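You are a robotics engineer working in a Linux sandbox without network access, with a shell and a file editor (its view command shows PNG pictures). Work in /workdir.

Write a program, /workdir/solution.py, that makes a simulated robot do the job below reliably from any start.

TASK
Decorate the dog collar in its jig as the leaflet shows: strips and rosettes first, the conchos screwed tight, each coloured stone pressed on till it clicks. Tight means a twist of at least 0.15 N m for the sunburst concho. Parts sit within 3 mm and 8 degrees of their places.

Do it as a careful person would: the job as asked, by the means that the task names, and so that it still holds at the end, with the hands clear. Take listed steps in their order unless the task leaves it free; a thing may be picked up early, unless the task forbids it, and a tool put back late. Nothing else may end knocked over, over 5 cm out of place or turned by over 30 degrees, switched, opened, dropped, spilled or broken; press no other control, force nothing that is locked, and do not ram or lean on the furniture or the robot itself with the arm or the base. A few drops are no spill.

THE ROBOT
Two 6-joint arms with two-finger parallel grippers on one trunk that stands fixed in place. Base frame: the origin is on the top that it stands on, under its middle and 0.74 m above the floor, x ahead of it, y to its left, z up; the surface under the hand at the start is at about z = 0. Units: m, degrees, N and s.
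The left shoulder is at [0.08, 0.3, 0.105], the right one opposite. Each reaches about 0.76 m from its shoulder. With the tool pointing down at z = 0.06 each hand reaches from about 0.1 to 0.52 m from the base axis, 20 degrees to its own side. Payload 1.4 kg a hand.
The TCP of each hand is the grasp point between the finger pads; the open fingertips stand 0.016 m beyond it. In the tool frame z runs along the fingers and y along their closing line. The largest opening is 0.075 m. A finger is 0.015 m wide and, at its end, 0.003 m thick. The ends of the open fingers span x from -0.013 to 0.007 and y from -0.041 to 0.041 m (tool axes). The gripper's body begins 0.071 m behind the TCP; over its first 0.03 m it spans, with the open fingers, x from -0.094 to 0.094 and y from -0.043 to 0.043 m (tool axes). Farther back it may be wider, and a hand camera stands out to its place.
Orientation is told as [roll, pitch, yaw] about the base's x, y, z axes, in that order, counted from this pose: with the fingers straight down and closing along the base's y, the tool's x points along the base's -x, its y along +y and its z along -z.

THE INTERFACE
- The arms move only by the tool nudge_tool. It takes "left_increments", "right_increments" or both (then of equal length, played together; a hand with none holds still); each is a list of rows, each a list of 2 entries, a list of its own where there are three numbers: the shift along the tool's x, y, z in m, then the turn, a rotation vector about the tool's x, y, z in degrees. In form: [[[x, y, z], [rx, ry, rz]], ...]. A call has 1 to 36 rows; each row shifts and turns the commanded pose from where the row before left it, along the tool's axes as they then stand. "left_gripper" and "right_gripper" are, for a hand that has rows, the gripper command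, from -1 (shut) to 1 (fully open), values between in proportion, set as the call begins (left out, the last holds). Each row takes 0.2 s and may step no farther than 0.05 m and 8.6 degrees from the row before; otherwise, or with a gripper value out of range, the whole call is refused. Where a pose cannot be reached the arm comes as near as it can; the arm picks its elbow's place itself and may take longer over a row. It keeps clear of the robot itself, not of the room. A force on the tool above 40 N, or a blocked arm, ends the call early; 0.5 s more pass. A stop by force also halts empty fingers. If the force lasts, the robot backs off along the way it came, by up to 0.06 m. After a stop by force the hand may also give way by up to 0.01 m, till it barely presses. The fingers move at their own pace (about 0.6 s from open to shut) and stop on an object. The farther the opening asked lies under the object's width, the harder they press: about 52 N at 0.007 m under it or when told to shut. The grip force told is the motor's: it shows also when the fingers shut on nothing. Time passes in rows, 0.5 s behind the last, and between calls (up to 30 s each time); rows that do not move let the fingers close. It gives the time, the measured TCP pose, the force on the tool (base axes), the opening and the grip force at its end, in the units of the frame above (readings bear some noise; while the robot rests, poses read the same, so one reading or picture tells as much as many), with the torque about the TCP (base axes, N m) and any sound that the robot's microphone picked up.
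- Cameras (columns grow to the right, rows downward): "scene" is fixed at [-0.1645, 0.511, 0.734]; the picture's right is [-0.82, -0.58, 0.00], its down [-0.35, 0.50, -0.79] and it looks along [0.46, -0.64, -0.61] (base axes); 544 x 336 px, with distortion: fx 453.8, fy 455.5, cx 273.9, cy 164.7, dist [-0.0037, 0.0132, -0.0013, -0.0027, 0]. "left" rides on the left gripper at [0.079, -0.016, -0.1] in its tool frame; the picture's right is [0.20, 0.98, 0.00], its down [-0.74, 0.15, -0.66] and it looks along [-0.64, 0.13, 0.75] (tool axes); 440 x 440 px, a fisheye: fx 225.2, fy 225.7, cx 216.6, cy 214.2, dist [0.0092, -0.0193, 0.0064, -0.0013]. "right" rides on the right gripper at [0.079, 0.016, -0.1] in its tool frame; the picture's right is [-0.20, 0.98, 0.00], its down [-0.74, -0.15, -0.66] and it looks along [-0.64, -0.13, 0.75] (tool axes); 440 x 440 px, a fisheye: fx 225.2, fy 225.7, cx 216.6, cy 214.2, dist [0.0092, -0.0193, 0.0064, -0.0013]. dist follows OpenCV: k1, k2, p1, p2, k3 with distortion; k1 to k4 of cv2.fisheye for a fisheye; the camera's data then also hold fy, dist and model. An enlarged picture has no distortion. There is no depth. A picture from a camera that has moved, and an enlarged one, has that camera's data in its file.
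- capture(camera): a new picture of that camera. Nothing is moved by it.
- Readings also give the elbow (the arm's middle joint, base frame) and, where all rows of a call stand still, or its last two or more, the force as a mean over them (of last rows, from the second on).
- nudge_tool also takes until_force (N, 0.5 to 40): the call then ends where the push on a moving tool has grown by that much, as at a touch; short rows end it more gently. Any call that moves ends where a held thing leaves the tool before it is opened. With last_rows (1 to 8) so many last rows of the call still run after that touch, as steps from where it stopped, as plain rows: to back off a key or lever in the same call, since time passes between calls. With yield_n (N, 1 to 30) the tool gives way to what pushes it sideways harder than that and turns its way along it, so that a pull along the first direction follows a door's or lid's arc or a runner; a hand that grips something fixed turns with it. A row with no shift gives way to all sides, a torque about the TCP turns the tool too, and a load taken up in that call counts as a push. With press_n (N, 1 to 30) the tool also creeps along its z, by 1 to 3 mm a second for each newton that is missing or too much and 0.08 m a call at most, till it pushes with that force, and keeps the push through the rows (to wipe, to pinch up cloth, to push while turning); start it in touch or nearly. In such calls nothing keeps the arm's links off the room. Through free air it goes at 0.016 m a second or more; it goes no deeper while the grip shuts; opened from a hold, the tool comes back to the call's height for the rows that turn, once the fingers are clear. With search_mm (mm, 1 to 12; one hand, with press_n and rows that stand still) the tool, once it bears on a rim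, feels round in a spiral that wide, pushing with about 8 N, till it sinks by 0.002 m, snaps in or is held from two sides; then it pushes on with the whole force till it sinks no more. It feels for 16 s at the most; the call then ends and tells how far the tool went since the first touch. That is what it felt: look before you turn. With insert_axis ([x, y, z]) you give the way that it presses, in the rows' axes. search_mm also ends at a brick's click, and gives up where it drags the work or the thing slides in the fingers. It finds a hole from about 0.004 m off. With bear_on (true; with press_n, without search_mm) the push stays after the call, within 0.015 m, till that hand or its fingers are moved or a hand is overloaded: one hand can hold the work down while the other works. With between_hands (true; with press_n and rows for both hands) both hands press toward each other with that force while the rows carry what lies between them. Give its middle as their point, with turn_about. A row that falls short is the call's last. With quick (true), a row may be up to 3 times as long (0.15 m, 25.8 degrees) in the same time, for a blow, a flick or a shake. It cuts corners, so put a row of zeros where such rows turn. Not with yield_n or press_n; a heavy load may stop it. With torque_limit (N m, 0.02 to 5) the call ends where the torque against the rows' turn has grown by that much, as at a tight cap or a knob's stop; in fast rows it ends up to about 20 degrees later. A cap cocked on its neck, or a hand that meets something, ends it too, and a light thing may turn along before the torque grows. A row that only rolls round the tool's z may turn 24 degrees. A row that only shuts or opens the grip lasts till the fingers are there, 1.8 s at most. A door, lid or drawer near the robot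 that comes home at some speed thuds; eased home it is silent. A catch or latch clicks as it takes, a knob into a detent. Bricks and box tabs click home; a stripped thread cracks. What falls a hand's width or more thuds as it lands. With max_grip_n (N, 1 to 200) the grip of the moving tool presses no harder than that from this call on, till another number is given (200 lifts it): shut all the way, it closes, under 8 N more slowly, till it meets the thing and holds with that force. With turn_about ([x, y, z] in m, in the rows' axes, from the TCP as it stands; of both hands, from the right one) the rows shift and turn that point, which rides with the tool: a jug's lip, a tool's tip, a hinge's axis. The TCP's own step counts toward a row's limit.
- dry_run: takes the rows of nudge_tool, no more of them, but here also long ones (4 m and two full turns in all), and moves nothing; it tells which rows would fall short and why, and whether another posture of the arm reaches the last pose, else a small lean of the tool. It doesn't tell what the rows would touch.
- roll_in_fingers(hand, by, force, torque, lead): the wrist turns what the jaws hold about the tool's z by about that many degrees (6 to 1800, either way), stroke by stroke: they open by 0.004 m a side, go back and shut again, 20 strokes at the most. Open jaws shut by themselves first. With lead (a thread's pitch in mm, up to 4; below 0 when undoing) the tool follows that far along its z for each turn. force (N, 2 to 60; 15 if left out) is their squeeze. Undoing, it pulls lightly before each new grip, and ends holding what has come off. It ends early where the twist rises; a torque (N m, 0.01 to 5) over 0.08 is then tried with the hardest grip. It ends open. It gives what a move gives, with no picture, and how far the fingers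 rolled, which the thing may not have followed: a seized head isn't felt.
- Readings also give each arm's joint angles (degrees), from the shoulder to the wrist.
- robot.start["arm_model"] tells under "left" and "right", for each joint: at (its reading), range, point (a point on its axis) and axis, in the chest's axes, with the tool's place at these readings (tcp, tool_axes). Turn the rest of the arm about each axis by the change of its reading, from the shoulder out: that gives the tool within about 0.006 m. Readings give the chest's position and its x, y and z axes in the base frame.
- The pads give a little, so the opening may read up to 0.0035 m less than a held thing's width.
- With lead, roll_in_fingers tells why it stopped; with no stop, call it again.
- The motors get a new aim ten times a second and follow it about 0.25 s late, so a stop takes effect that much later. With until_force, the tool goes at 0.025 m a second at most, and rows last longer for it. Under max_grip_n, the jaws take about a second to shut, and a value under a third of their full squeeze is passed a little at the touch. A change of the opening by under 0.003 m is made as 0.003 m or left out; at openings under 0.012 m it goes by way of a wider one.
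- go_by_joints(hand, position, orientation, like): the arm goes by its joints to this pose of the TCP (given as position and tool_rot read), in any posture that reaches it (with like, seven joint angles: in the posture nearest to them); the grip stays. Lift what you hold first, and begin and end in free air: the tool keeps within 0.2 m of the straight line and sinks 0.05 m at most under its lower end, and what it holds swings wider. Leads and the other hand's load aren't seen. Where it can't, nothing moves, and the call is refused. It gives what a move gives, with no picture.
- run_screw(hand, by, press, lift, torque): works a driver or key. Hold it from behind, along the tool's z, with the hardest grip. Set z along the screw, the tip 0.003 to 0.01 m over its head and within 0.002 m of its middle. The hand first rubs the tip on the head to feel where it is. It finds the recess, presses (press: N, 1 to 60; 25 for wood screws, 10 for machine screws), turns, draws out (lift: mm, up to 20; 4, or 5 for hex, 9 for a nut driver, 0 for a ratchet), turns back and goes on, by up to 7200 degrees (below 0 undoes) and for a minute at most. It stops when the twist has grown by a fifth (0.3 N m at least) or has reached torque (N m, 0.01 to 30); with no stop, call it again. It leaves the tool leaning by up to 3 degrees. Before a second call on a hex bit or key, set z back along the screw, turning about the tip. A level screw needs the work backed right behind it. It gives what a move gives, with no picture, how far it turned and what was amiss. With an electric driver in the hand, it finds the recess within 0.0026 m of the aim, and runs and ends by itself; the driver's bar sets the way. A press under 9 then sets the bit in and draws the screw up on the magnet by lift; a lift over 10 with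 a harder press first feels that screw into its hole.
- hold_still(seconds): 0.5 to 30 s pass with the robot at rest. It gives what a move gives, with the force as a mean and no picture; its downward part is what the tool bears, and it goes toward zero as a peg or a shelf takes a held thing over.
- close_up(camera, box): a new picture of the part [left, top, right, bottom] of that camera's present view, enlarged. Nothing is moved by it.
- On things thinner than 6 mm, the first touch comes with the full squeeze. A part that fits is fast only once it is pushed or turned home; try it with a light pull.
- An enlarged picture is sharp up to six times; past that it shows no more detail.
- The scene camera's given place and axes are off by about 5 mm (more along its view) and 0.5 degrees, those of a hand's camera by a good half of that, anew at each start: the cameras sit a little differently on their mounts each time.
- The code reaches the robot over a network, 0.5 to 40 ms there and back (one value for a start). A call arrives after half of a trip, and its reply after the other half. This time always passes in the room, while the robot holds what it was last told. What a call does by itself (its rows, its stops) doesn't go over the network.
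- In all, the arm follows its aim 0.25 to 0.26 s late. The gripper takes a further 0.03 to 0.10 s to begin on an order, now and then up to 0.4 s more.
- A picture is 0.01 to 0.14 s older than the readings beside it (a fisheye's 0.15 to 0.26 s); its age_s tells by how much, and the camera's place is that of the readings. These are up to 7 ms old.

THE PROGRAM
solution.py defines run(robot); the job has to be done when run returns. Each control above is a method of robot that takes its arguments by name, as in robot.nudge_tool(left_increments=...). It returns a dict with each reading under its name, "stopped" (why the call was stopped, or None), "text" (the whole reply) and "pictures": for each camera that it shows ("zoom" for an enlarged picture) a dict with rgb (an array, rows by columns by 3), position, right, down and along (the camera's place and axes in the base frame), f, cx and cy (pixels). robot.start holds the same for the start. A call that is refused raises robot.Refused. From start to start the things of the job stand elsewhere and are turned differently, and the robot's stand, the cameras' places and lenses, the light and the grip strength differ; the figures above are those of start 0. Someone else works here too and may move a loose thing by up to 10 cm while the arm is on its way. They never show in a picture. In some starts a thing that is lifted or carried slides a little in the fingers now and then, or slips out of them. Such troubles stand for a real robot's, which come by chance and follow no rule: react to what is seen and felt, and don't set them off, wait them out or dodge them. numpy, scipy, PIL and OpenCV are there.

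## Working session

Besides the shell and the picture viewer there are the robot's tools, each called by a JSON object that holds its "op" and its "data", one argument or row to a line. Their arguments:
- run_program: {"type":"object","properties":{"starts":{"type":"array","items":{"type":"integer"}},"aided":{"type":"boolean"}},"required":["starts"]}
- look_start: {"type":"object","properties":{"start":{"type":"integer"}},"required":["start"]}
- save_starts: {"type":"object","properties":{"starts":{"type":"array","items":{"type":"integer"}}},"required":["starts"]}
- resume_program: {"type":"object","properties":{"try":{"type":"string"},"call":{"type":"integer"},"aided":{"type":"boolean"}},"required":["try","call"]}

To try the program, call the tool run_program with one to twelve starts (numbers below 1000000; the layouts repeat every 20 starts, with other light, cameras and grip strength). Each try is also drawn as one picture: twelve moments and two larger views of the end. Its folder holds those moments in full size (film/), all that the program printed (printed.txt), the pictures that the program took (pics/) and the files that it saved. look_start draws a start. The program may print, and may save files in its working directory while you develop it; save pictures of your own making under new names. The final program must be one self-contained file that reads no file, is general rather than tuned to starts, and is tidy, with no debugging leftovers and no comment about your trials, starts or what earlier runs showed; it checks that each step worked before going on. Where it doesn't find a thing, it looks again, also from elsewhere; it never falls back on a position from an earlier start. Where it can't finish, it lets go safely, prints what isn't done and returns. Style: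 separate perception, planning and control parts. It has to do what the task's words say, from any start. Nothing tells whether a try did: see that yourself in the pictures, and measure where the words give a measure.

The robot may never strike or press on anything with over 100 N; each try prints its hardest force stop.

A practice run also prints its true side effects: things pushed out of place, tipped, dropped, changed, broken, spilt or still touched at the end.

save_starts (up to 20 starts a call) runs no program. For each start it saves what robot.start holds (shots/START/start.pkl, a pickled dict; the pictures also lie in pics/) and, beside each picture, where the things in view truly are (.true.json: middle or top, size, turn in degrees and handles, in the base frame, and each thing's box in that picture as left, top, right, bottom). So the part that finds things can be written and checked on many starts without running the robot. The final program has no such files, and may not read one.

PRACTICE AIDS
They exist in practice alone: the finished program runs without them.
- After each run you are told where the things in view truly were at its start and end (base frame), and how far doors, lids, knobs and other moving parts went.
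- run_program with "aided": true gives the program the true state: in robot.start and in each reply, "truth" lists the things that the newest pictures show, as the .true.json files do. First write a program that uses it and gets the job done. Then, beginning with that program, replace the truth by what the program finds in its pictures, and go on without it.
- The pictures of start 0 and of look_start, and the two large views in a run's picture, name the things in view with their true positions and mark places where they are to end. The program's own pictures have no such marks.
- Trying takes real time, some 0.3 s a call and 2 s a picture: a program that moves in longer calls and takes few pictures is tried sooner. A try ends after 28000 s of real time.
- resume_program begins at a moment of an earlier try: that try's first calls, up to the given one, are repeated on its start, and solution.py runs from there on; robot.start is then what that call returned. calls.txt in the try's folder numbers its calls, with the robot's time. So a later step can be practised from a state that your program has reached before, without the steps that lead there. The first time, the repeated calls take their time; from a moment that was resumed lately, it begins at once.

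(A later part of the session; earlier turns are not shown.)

View /workdir/pics/a.png

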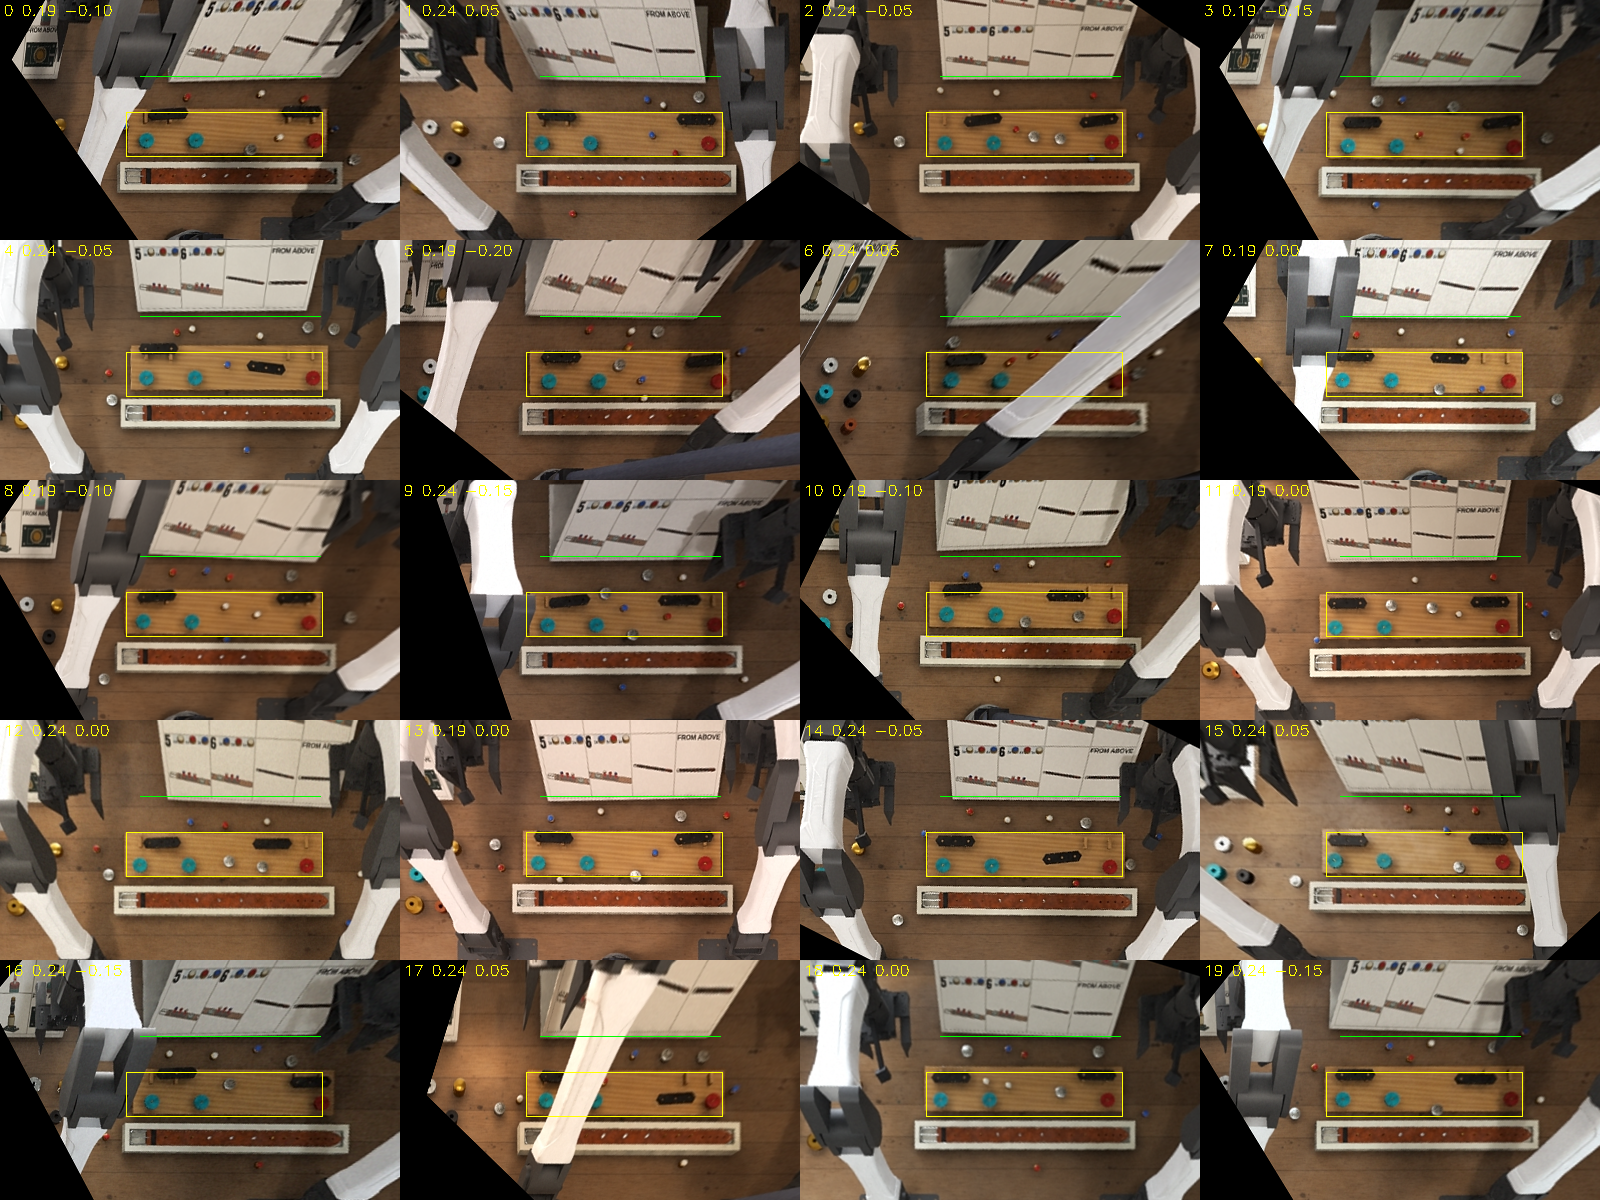

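```bash
cd /workdir; ls; ls dev runs; wc -l dev/*.py; cat dev/lib0.py dev/kin.py dev/lib1.py
```

```text
dev
mont.py
pics
runs
shots
solution.py
start0
truth20.txt
dev:
ba.py
ba2.pkl
ba2.py
ba3.pkl
ba3.py
ba4.pkl
ba4.py
ba5.pkl
ba5.py
ba6.pkl
ba6.py
ba7.py
kin.py
lib0.py
lib1.py
o1.py
o2.py
ortho0.py
plot.py

runs:
002_start4
003_start1
004_start0
005_start22
005_start24
005_start26
005_start28
005_start31
005_start33
005_start35
005_start37
006_start24
006_start28
006_start31
007_start0
007_start24
008_start24
   76 dev/ba.py
   48 dev/ba2.py
   44 dev/ba3.py
   47 dev/ba4.py
   19 dev/ba5.py
   24 dev/ba6.py
   25 dev/ba7.py
   40 dev/kin.py
   41 dev/lib0.py
   76 dev/lib1.py
   20 dev/o1.py
   16 dev/o2.py
   15 dev/ortho0.py
   13 dev/plot.py
  504 total
import numpy as np, cv2, time, pickle, os
from scipy.spatial.transform import Rotation as Rot
R_DOWN=np.diag([-1.,1.,-1.])
def rpy2R(rpy): return Rot.from_euler('xyz',rpy,degrees=True).as_matrix()@R_DOWN
def R2rpy(R): return Rot.from_matrix(R@R_DOWN.T).as_euler('xyz',degrees=True)
def project(p,X):
    X=np.atleast_2d(X); A=np.array([p['right'],p['down'],p['along']]); c=(X-p['position'])@A.T
    f=p['f']; fy=p.get('fy',f)
    if p.get('model')=='fisheye':
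        r=np.hypot(c[:,0],c[:,1])+1e-12; th=np.arctan2(r,c[:,2]); k=p['dist']
        td=th*(1+k[0]*th**2+k[1]*th**4+k[2]*th**6+k[3]*th**8)
        x=c[:,0]/r*td; y=c[:,1]/r*td
    else:
        x=c[:,0]/c[:,2]; y=c[:,1]/c[:,2]
        if p.get('model')=='radial':
            k1,k2,p1,p2,k3=p['dist']; r2=x*x+y*y; g=1+k1*r2+k2*r2**2+k3*r2**3
            x,y=x*g+2*p1*x*y+p2*(r2+2*x*x), y*g+p1*(r2+2*y*y)+2*p2*x*y
    return np.c_[f*x+p['cx'],fy*y+p['cy']]
class Rec:
    def __init__(s,robot): s.robot=robot; s.log=[('start',{},robot.start)]; s.last=robot.start; s.Refused=robot.Refused; s.start=robot.start
    def __getattr__(s,n):
        def f(**k):
            r=getattr(s.robot,n)(**k); s.log.append((n,k,r))
            if 'time' in r: s.last=r
            return r
        return f
    def save(s,name='log.pkl'): pickle.dump(s.log,open(name,'wb'))
    def pose(s,h): return np.array(s.last[h+'_position']),rpy2R(s.last[h+'_tool_rot'])
    def rows(s,h,p,R,step=0.03,ang=7):
        p0,R0=s.pose(h); rv=Rot.from_matrix(R0.T@R).as_rotvec()
        n=int(max(1,np.ceil(np.linalg.norm(p-p0)/step),np.ceil(np.degrees(np.linalg.norm(rv))/ang)))
        out=[]; Rc=R0
        for i in range(n):
            out.append([(Rc.T@(p-p0)/n).tolist(),np.degrees(rv/n).tolist()]); Rc=Rc@Rot.from_rotvec(rv/n).as_matrix()
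        return out
    def go(s,h,p,rpy=(0,0,0),**k):
        return s.nudge_tool(**{h+'_increments':s.rows(h,np.array(p,float),rpy2R(rpy))},**k)
    def zoom(s,cam,pic,X,times):
        u=project(pic,X)[0]; H,W=pic['rgb'].shape[:2]; w=W/times; h=H/times
        l=min(max(u[0]-w/2,0),W-w); t=min(max(u[1]-h/2,0),H-h)
        return s.close_up(camera=cam,box=[l,t,l+w,t+h])['pictures']['zoom']
import sys; sys.path.insert(0,'dev')
from lib0 import *
from scipy.optimize import least_squares
J=[0,1,3,4,5,6]
def rod(a,t):
    K=np.array([[0,-a[2],a[1]],[a[2],0,-a[0]],[-a[1],a[0],0]]); return np.eye(3)+np.sin(t)*K+(1-np.cos(t))*K@K
class Kin:
    def __init__(s,start,h):
        m=start['arm_model'][h]; c=np.array(start['chest position'])
        s.q0=np.radians(np.array(m['at'])[J]); s.pt=np.array(m['point'])[J]+[0,0,0.105]; s.ax=np.array(m['axis'])[J]; s.ax/=np.linalg.norm(s.ax,axis=1)[:,None]
        s.tcp=np.array(m['tcp'])+[0,0,0.105]; U,_,V=np.linalg.svd(np.array(m['tool_axes']).T); s.R=U@V
    def fk(s,q,full=False):
        R=np.eye(3); t=np.zeros(3); A=[];P=[]
        for i in range(6):
            A.append(R@s.ax[i]); P.append(R@s.pt[i]+t)
            Ri=rod(s.ax[i],q[i]-s.q0[i]); t=R@(s.pt[i]-Ri@s.pt[i])+t; R=R@Ri
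        if full: return R@s.tcp+t,R@s.R,np.array(A),np.array(P)
        return R@s.tcp+t,R@s.R
    def ik(s,p,R,q):
        q=q.copy()
        for _ in range(20):
            t,Rq,A,P=s.fk(q,True); Jm=np.vstack([np.cross(A,t-P).T,A.T])
            e=np.r_[p-t,Rot.from_matrix(R@Rq.T).as_rotvec()]
            q+=np.linalg.solve(Jm,e)
            if abs(e).max()<1e-7: break
        return q
if __name__=='__main__':
    log=pickle.load(open('runs/006_start24/log.pkl','rb'))
    for h in ('right','left'):
        k=Kin(log[0][2],h); E=[];C=[]
        for n,kw,r in log:
            if 'time' in r:
                last=r
                q=np.radians(np.array(r[h+'_joint angles'])[J]); p,R=k.fk(q)
                E.append(np.r_[(p-r[h+'_position'])*1000,np.degrees(Rot.from_matrix(R@rpy2R(r[h+'_tool_rot']).T).as_rotvec())])
            if n=='capture' and kw['camera']==h:
                p=r['pictures'][h]; R=rpy2R(last[h+'_tool_rot'])
                C.append(np.r_[R.T@(p['position']-last[h+'_position'])*1000,R.T@p['right'],R.T@p['along']])
        print(np.mean(E,0).round(2),np.std(E,0).round(2)); print(np.mean(C,0).round(4),np.std(C,0).round(4))
        print(k.fk(np.radians([0,0,90,90,90,0]),True))
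import numpy as np, cv2, time, pickle, os
from scipy.spatial.transform import Rotation as Rot
R_DOWN=np.diag([-1.,1.,-1.])
def rpy2R(rpy): return Rot.from_euler('xyz',rpy,degrees=True).as_matrix()@R_DOWN
def R2rpy(R): return Rot.from_matrix(R@R_DOWN.T).as_euler('xyz',degrees=True)
def project(p,X):
    X=np.atleast_2d(X); A=np.array([p['right'],p['down'],p['along']]); c=(X-p['position'])@A.T
    f=p['f']; fy=p.get('fy',f)
    if p.get('model')=='fisheye':
        r=np.hypot(c[:,0],c[:,1])+1e-12; th=np.arctan2(r,c[:,2]); k=p['dist']
        td=th*(1+k[0]*th**2+k[1]*th**4+k[2]*th**6+k[3]*th**8)
        x=c[:,0]/r*td; y=c[:,1]/r*td
    else:
        x=c[:,0]/c[:,2]; y=c[:,1]/c[:,2]
        if p.get('model')=='radial':
            k1,k2,p1,p2,k3=p['dist']; r2=x*x+y*y; g=1+k1*r2+k2*r2**2+k3*r2**3
            x,y=x*g+2*p1*x*y+p2*(r2+2*x*x), y*g+p1*(r2+2*y*y)+2*p2*x*y
    return np.c_[f*x+p['cx'],fy*y+p['cy']]
class Rec:
    def __init__(s,robot): s.robot=robot; s.log=[('start',{},robot.start)]; s.last=robot.start; s.Refused=robot.Refused; s.start=robot.start
    def __getattr__(s,n):
        def f(**k):
            r=getattr(s.robot,n)(**k); s.log.append((n,k,r))
            if 'time' in r: s.last=r
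            return r
        return f
    def save(s,name='log.pkl'): pickle.dump(s.log,open(name,'wb'))
    def pose(s,h): return np.array(s.last[h+'_position']),rpy2R(s.last[h+'_tool_rot'])
    def rows(s,h,p,R,step=0.03,ang=7):
        p0,R0=s.pose(h); rv=Rot.from_matrix(R0.T@R).as_rotvec()
        n=int(max(1,np.ceil(np.linalg.norm(p-p0)/step),np.ceil(np.degrees(np.linalg.norm(rv))/ang)))
        out=[]; Rc=R0
        for i in range(n):
            out.append([(Rc.T@(p-p0)/n).tolist(),np.degrees(rv/n).tolist()]); Rc=Rc@Rot.from_rotvec(rv/n).as_matrix()
        return out
    def go(s,h,p,rpy=(0,0,0),**k):
        return s.nudge_tool(**{h+'_increments':s.rows(h,np.array(p,float),rpy2R(rpy))},**k)
    def zoom(s,cam,pic,X,times):
        u=project(pic,X)[0]; H,W=pic['rgb'].shape[:2]; w=W/times; h=H/times
        l=min(max(u[0]-w/2,0),W-w); t=min(max(u[1]-h/2,0),H-h)
        return s.close_up(camera=cam,box=[l,t,l+w,t+h])['pictures']['zoom']
from scipy.optimize import least_squares
J=[0,1,3,4,5,6]
def rod(a,t):
    K=np.array([[0,-a[2],a[1]],[a[2],0,-a[0]],[-a[1],a[0],0]]); return np.eye(3)+np.sin(t)*K+(1-np.cos(t))*K@K
class Kin:
    def __init__(s,start,h):
        m=start['arm_model'][h]; c=np.array(start['chest position'])
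        s.q0=np.radians(np.array(m['at'])[J]); s.pt=np.array(m['point'])[J]+[0,0,0.105]; s.ax=np.array(m['axis'])[J]; s.ax/=np.linalg.norm(s.ax,axis=1)[:,None]
        s.tcp=np.array(m['tcp'])+[0,0,0.105]; U,_,V=np.linalg.svd(np.array(m['tool_axes']).T); s.R=U@V
    def fk(s,q,full=False):
        R=np.eye(3); t=np.zeros(3); A=[];P=[]
        for i in range(6):
            A.append(R@s.ax[i]); P.append(R@s.pt[i]+t)
            Ri=rod(s.ax[i],q[i]-s.q0[i]); t=R@(s.pt[i]-Ri@s.pt[i])+t; R=R@Ri
        if full: return R@s.tcp+t,R@s.R,np.array(A),np.array(P)
        return R@s.tcp+t,R@s.R
    def ik(s,p,R,q):
        q=q.copy()
        for _ in range(20):
            t,Rq,A,P=s.fk(q,True); Jm=np.vstack([np.cross(A,t-P).T,A.T])
            e=np.r_[p-t,Rot.from_matrix(R@Rq.T).as_rotvec()]
            q+=np.linalg.solve(Jm,e)
            if abs(e).max()<1e-7: break
        return q
class JArm:
    def __init__(s,r,h): s.r=r; s.h=h; s.k=Kin(r.start,h)
    def q(s):
        p,R=s.r.pose(s.h); return s.k.ik(p,R,np.radians(np.array(s.r.last[s.h+'_joint angles'])[J]))
    def home(s,p,rpy):
        s.r.go_by_joints(hand=s.h,position=list(p),orientation=list(rpy)); s.p=np.array(p,float); s.R=rpy2R(rpy); s.qc=s.k.ik(s.p,s.R,s.q())
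    def path(s,Q,**kw):
        rows=[]
        for q in Q:
            p,R=s.k.fk(q); rows.append([(s.R.T@(p-s.p)).tolist(),np.degrees(Rot.from_matrix(s.R.T@R).as_rotvec()).tolist()]); s.p,s.R,s.qc=p,R,q
        return s.r.nudge_tool(**{s.h+'_increments':rows},**kw)
```

```bash
cd /workdir; cat truth20.txt | head -150
```

```text
-- 0
   leather overlay strip (0.34, 0.042, 0.018) -87.0 0 [0.016, 0.019] 
   leather overlay strip (0.346, -0.282, 0.018) -90.0 0 [0.016, 0.019] 
   leather rosette (0.275, -0.315, 0.018) -90.0 0 [0.016, 0.019] 
   leather rosette (0.275, -0.025, 0.018) -90.0 0 [0.016, 0.019] 
   leather rosette (0.275, 0.095, 0.018) -90.0 0 [0.016, 0.019] 
   stone stud (0.285, -0.231, 0.014) -171.0 0 [0.008, 0.02] 
   stone stud (0.309, -0.374, 0.006) -79.0 0 [0.0, 0.012] 
   stone stud (0.315, 0.143, 0.01) 160.0 38 [-0.002, 0.021] 
   stone stud (0.384, -0.301, 0.006) -111.0 0 [0.0, 0.012] 
   stone stud (0.39, -0.012, 0.006) 142.0 0 [0.0, 0.012] 
   stone stud (0.398, -0.194, 0.006) -45.0 0 [0.0, 0.012] 
   sunburst concho (0.235, -0.425, 0.005) -144.0 0 [0.0, 0.011] 
   sunburst concho (0.255, -0.162, 0.013) 159.0 0 [0.008, 0.019] 
   sunburst concho (0.257, 0.239, 0.005) 98.0 0 [0.0, 0.011] 
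   others [('knurled pommel nut', (0.315, 0.305, 0.011)), ('steel butt ring', (0.32, 0.38, 0.005))]
-- 1
   leather overlay strip (0.385, -0.135, 0.018) -90.0 0 [0.016, 0.019] 
   leather overlay strip (0.395, 0.209, 0.018) -94.0 0 [0.016, 0.019] 
   leather rosette (0.325, -0.165, 0.018) -90.0 0 [0.016, 0.019] 
   leather rosette (0.325, 0.125, 0.018) -90.0 0 [0.016, 0.019] 
   leather rosette (0.325, 0.245, 0.018) -90.0 0 [0.016, 0.019] 
   stone stud (0.156, 0.174, 0.006) -171.0 0 [0.0, 0.012] 
   stone stud (0.303, -0.083, 0.014) -3.0 0 [0.008, 0.02] 
   stone stud (0.348, -0.026, 0.014) 173.0 0 [0.008, 0.02] 
   stone stud (0.351, -0.283, 0.006) 166.0 0 [0.0, 0.012] 
   stone stud (0.426, -0.051, 0.006) 78.0 0 [0.0, 0.012] 
   stone stud (0.44, -0.011, 0.006) 160.0 0 [0.0, 0.012] 
   sunburst concho (0.332, 0.358, 0.005) 3.0 0 [0.0, 0.011] 
   sunburst concho (0.448, -0.139, 0.005) -163.0 0 [0.0, 0.011] 
   sunburst concho (0.456, -0.218, 0.005) -40.0 0 [0.0, 0.011] 
   others [('knurled pommel nut', (0.365, 0.455, 0.011)), ('leather handle ring', (0.29, 0.475, 0.007))]
-- 2
   leather overlay strip (0.379, -0.234, 0.018) -83.0 0 [0.016, 0.019] 
   leather overlay strip (0.383, 0.051, 0.014) -82.0 6 [0.008, 0.021] 
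   leather rosette (0.325, -0.265, 0.018) -90.0 0 [0.016, 0.019] 
   leather rosette (0.325, 0.025, 0.018) -90.0 0 [0.016, 0.019] 
   leather rosette (0.325, 0.145, 0.018) -90.0 0 [0.016, 0.019] 
   stone stud (0.289, -0.219, 0.006) 2.0 0 [0.0, 0.012] 
   stone stud (0.344, -0.339, 0.006) 151.0 0 [0.0, 0.012] 
   stone stud (0.36, -0.031, 0.014) -167.0 0 [0.008, 0.02] 
   stone stud (0.445, -0.225, 0.006) -60.0 0 [0.0, 0.012] 
   stone stud (0.453, 0.016, 0.006) -134.0 0 [0.0, 0.012] 
   stone stud (0.46, 0.156, 0.006) 47.0 0 [0.0, 0.012] 
   sunburst concho (0.333, 0.258, 0.005) -148.0 0 [0.0, 0.011] 
   sunburst concho (0.336, -0.14, 0.013) -87.0 0 [0.008, 0.019] 
   sunburst concho (0.341, -0.075, 0.013) -30.0 0 [0.008, 0.019] 
   others [('knurled pommel nut', (0.365, 0.355, 0.011)), ('leather handle ring', (0.29, 0.375, 0.007))]
-- 3
   leather overlay strip (0.334, 0.009, 0.018) -89.0 0 [0.016, 0.019] 
   leather overlay strip (0.337, -0.335, 0.018) -82.0 0 [0.016, 0.019] 
   leather rosette (0.275, -0.365, 0.018) -90.0 0 [0.016, 0.019] 
   leather rosette (0.275, -0.075, 0.018) -90.0 0 [0.016, 0.019] 
   leather rosette (0.275, 0.045, 0.018) -90.0 0 [0.016, 0.019] 
   stone stud (0.134, -0.032, 0.006) -23.0 0 [0.0, 0.012] 
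   stone stud (0.266, -0.234, 0.014) -159.0 0 [0.008, 0.02] 
   stone stud (0.303, -0.249, 0.014) 28.0 0 [0.008, 0.02] 
   stone stud (0.306, -0.134, 0.014) 160.0 0 [0.008, 0.02] 
   stone stud (0.398, -0.097, 0.006) 107.0 0 [0.0, 0.012] 
   stone stud (0.412, 0.076, 0.006) 159.0 0 [0.0, 0.012] 
   sunburst concho (0.306, -0.461, 0.005) 116.0 0 [0.0, 0.011] 
   sunburst concho (0.381, -0.226, 0.005) 68.0 0 [0.0, 0.011] 
   sunburst concho (0.395, -0.036, 0.005) -111.0 0 [0.0, 0.011] 
   others [('knurled pommel nut', (0.315, 0.255, 0.011)), ('steel butt ring', (0.32, 0.33, 0.005))]
-- 4
   leather overlay strip (0.354, -0.151, 0.01) -97.0 0 [0.008, 0.011] 
   leather overlay strip (0.397, 0.115, 0.018) -90.0 0 [0.016, 0.019] 
   leather rosette (0.325, -0.265, 0.018) -90.0 0 [0.016, 0.019] 
   leather rosette (0.325, 0.025, 0.018) -90.0 0 [0.016, 0.019] 
   leather rosette (0.325, 0.145, 0.018) -90.0 0 [0.016, 0.019] 
   stone stud (0.152, -0.105, 0.006) -76.0 0 [0.0, 0.012] 
   stone stud (0.343, 0.239, 0.006) -106.0 0 [0.0, 0.012] 
   stone stud (0.36, -0.055, 0.014) 130.0 0 [0.008, 0.02] 
   stone stud (0.434, -0.136, 0.006) -174.0 0 [0.0, 0.012] 
   stone stud (0.444, 0.07, 0.006) 74.0 0 [0.0, 0.012] 
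   stone stud (0.451, 0.032, 0.006) -84.0 0 [0.0, 0.012] 
   sunburst concho (0.275, 0.232, 0.005) 3.0 0 [0.0, 0.011] 
   sunburst concho (0.451, -0.32, 0.005) -149.0 0 [0.0, 0.011] 
   sunburst concho (0.455, -0.256, 0.005) -155.0 0 [0.0, 0.011] 
   others [('knurled pommel nut', (0.365, 0.355, 0.011)), ('leather handle ring', (0.29, 0.375, 0.007))]
-- 5
   leather overlay strip (0.325, -0.384, 0.018) -85.0 0 [0.016, 0.019] 
   leather overlay strip (0.335, -0.035, 0.018) -90.0 0 [0.016, 0.019] 
   leather rosette (0.275, -0.415, 0.018) -90.0 0 [0.016, 0.019] 
   leather rosette (0.275, -0.125, 0.018) -90.0 0 [0.016, 0.019] 
   leather rosette (0.275, -0.005, 0.018) -90.0 0 [0.016, 0.019] 
   stone stud (0.241, -0.245, 0.006) -144.0 0 [0.0, 0.012] 
   stone stud (0.281, -0.233, 0.014) -134.0 0 [0.008, 0.02] 
   stone stud (0.357, -0.485, 0.006) 59.0 0 [0.0, 0.012] 
   stone stud (0.369, -0.206, 0.01) 28.0 35 [-0.001, 0.021] 
   stone stud (0.406, -0.215, 0.006) -4.0 0 [0.0, 0.012] 
   stone stud (0.413, -0.113, 0.006) -177.0 0 [0.0, 0.012] 
   sunburst concho (0.248, -0.473, 0.005) -84.0 0 [0.0, 0.011] 
   sunburst concho (0.318, -0.18, 0.013) 116.0 0 [0.008, 0.019] 
   sunburst concho (0.406, -0.281, 0.005) 155.0 0 [0.0, 0.011] 
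   others [('knurled pommel nut', (0.315, 0.205, 0.011)), ('steel butt ring', (0.32, 0.28, 0.005))]
-- 6
   leather overlay strip (0.357, -0.07, 0.01) -99.0 0 [0.008, 0.011] 
   leather overlay strip (0.375, 0.209, 0.018) -86.0 0 [0.016, 0.019] 
   leather rosette (0.325, -0.165, 0.018) -90.0 0 [0.016, 0.019] 
   leather rosette (0.325, 0.125, 0.018) -90.0 0 [0.016, 0.019] 
   leather rosette (0.325, 0.245, 0.018) -90.0 0 [0.016, 0.019] 
   stone stud (0.284, 0.079, 0.006) -84.0 165 [-0.003, 0.015] 
   stone stud (0.376, 0.096, 0.014) -102.0 0 [0.008, 0.02] 
   stone stud (0.395, 0.038, 0.014) -136.0 0 [0.008, 0.02] 
   stone stud (0.408, -0.281, 0.006) -11.0 0 [0.0, 0.012] 
   stone stud (0.433, -0.09, 0.006) 35.0 0 [0.0, 0.012] 
   stone stud (0.452, -0.026, 0.006) 7.0 0 [0.0, 0.012] 
   sunburst concho (0.292, -0.091, 0.01) 27.0 24 [-0.002, 0.023] 
   sunburst concho (0.359, -0.235, 0.005) -131.0 0 [0.0, 0.011] 
   sunburst concho (0.431, 0.223, 0.005) -69.0 0 [0.0, 0.011] 
   others [('knurled pommel nut', (0.365, 0.455, 0.011)), ('leather handle ring', (0.29, 0.475, 0.007))]
-- 7
   leather overlay strip (0.335, -0.073, 0.01) -92.0 0 [0.008, 0.011] 
   leather overlay strip (0.335, 0.165, 0.018) -90.0 0 [0.016, 0.019] 
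   leather rosette (0.275, -0.215, 0.018) -90.0 0 [0.016, 0.019] 
   leather rosette (0.275, 0.075, 0.018) -90.0 0 [0.016, 0.019] 
   leather rosette (0.275, 0.195, 0.018) -90.0 0 [0.016, 0.019] 
   stone stud (0.243, 0.263, 0.006) 116.0 0 [0.0, 0.012] 
   stone stud (0.256, -0.15, 0.014) -147.0 0 [0.008, 0.02] 
   stone stud (0.378, -0.102, 0.006) 158.0 0 [0.0, 0.012] 
   stone stud (0.393, 0.158, 0.006) 1.0 0 [0.0, 0.012] 
   stone stud (0.399, -0.227, 0.006) 16.0 0 [0.0, 0.012] 
   stone stud (0.401, 0.047, 0.006) -50.0 0 [0.0, 0.012] 
   sunburst concho (0.236, -0.344, 0.005) -37.0 0 [0.0, 0.011] 
   sunburst concho (0.256, -0.046, 0.013) 176.0 0 [0.008, 0.019] 
   others [('knurled pommel nut', (0.315, 0.405, 0.011)), ('leather handle ring', (0.24, 0.425, 0.007)), ('steel butt ring', (0.32, 0.48, 0.005))]
-- 8
   leather overlay strip (0.337, -0.283, 0.018) -87.0 0 [0.016, 0.019] 
   leather overlay strip (0.337, 0.062, 0.018) -86.0 0 [0.016, 0.019] 
   leather rosette (0.275, -0.315, 0.018) -90.0 0 [0.016, 0.019] 
   leather rosette (0.275, -0.025, 0.018) -90.0 0 [0.016, 0.019] 
   leather rosette (0.275, 0.095, 0.018) -90.0 0 [0.016, 0.019] 
   stone stud (0.236, -0.118, 0.006) 113.0 0 [0.0, 0.012] 
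   stone stud (0.296, -0.188, 0.014) 171.0 0 [0.008, 0.02] 
   stone stud (0.315, -0.11, 0.014) -177.0 0 [0.008, 0.02] 
   stone stud (0.392, -0.126, 0.006) -86.0 0 [0.0, 0.012] 
   stone stud (0.404, 0.016, 0.006) -138.0 0 [0.0, 0.012] 
   stone stud (0.407, -0.067, 0.006) 59.0 0 [0.0, 0.012] 
   sunburst concho (0.137, 0.187, 0.005) -102.0 0 [0.0, 0.011] 
   sunburst concho (0.295, -0.43, 0.005) -9.0 0 [0.0, 0.011] 
   sunburst concho (0.398, -0.281, 0.005) 53.0 0 [0.0, 0.011] 
   others [('knurled pommel nut', (0.315, 0.305, 0.011)), ('steel butt ring', (0.32, 0.38, 0.005))]
-- 9
   leather overlay strip (0.384, -0.008, 0.017) -87.0 9 [0.008, 0.026] 
   leather overlay strip (0.386, -0.281, 0.015) -92.0 7 [0.008, 0.022] 
   leather rosette (0.325, -0.365, 0.018) -90.0 0 [0.016, 0.019] 
   leather rosette (0.325, -0.075, 0.018) -90.0 0 [0.016, 0.019] 
   leather rosette (0.325, 0.045, 0.018) -90.0 0 [0.016, 0.019] 
   stone stud (0.174, -0.145, 0.006) -178.0 0 [0.0, 0.012] 
```

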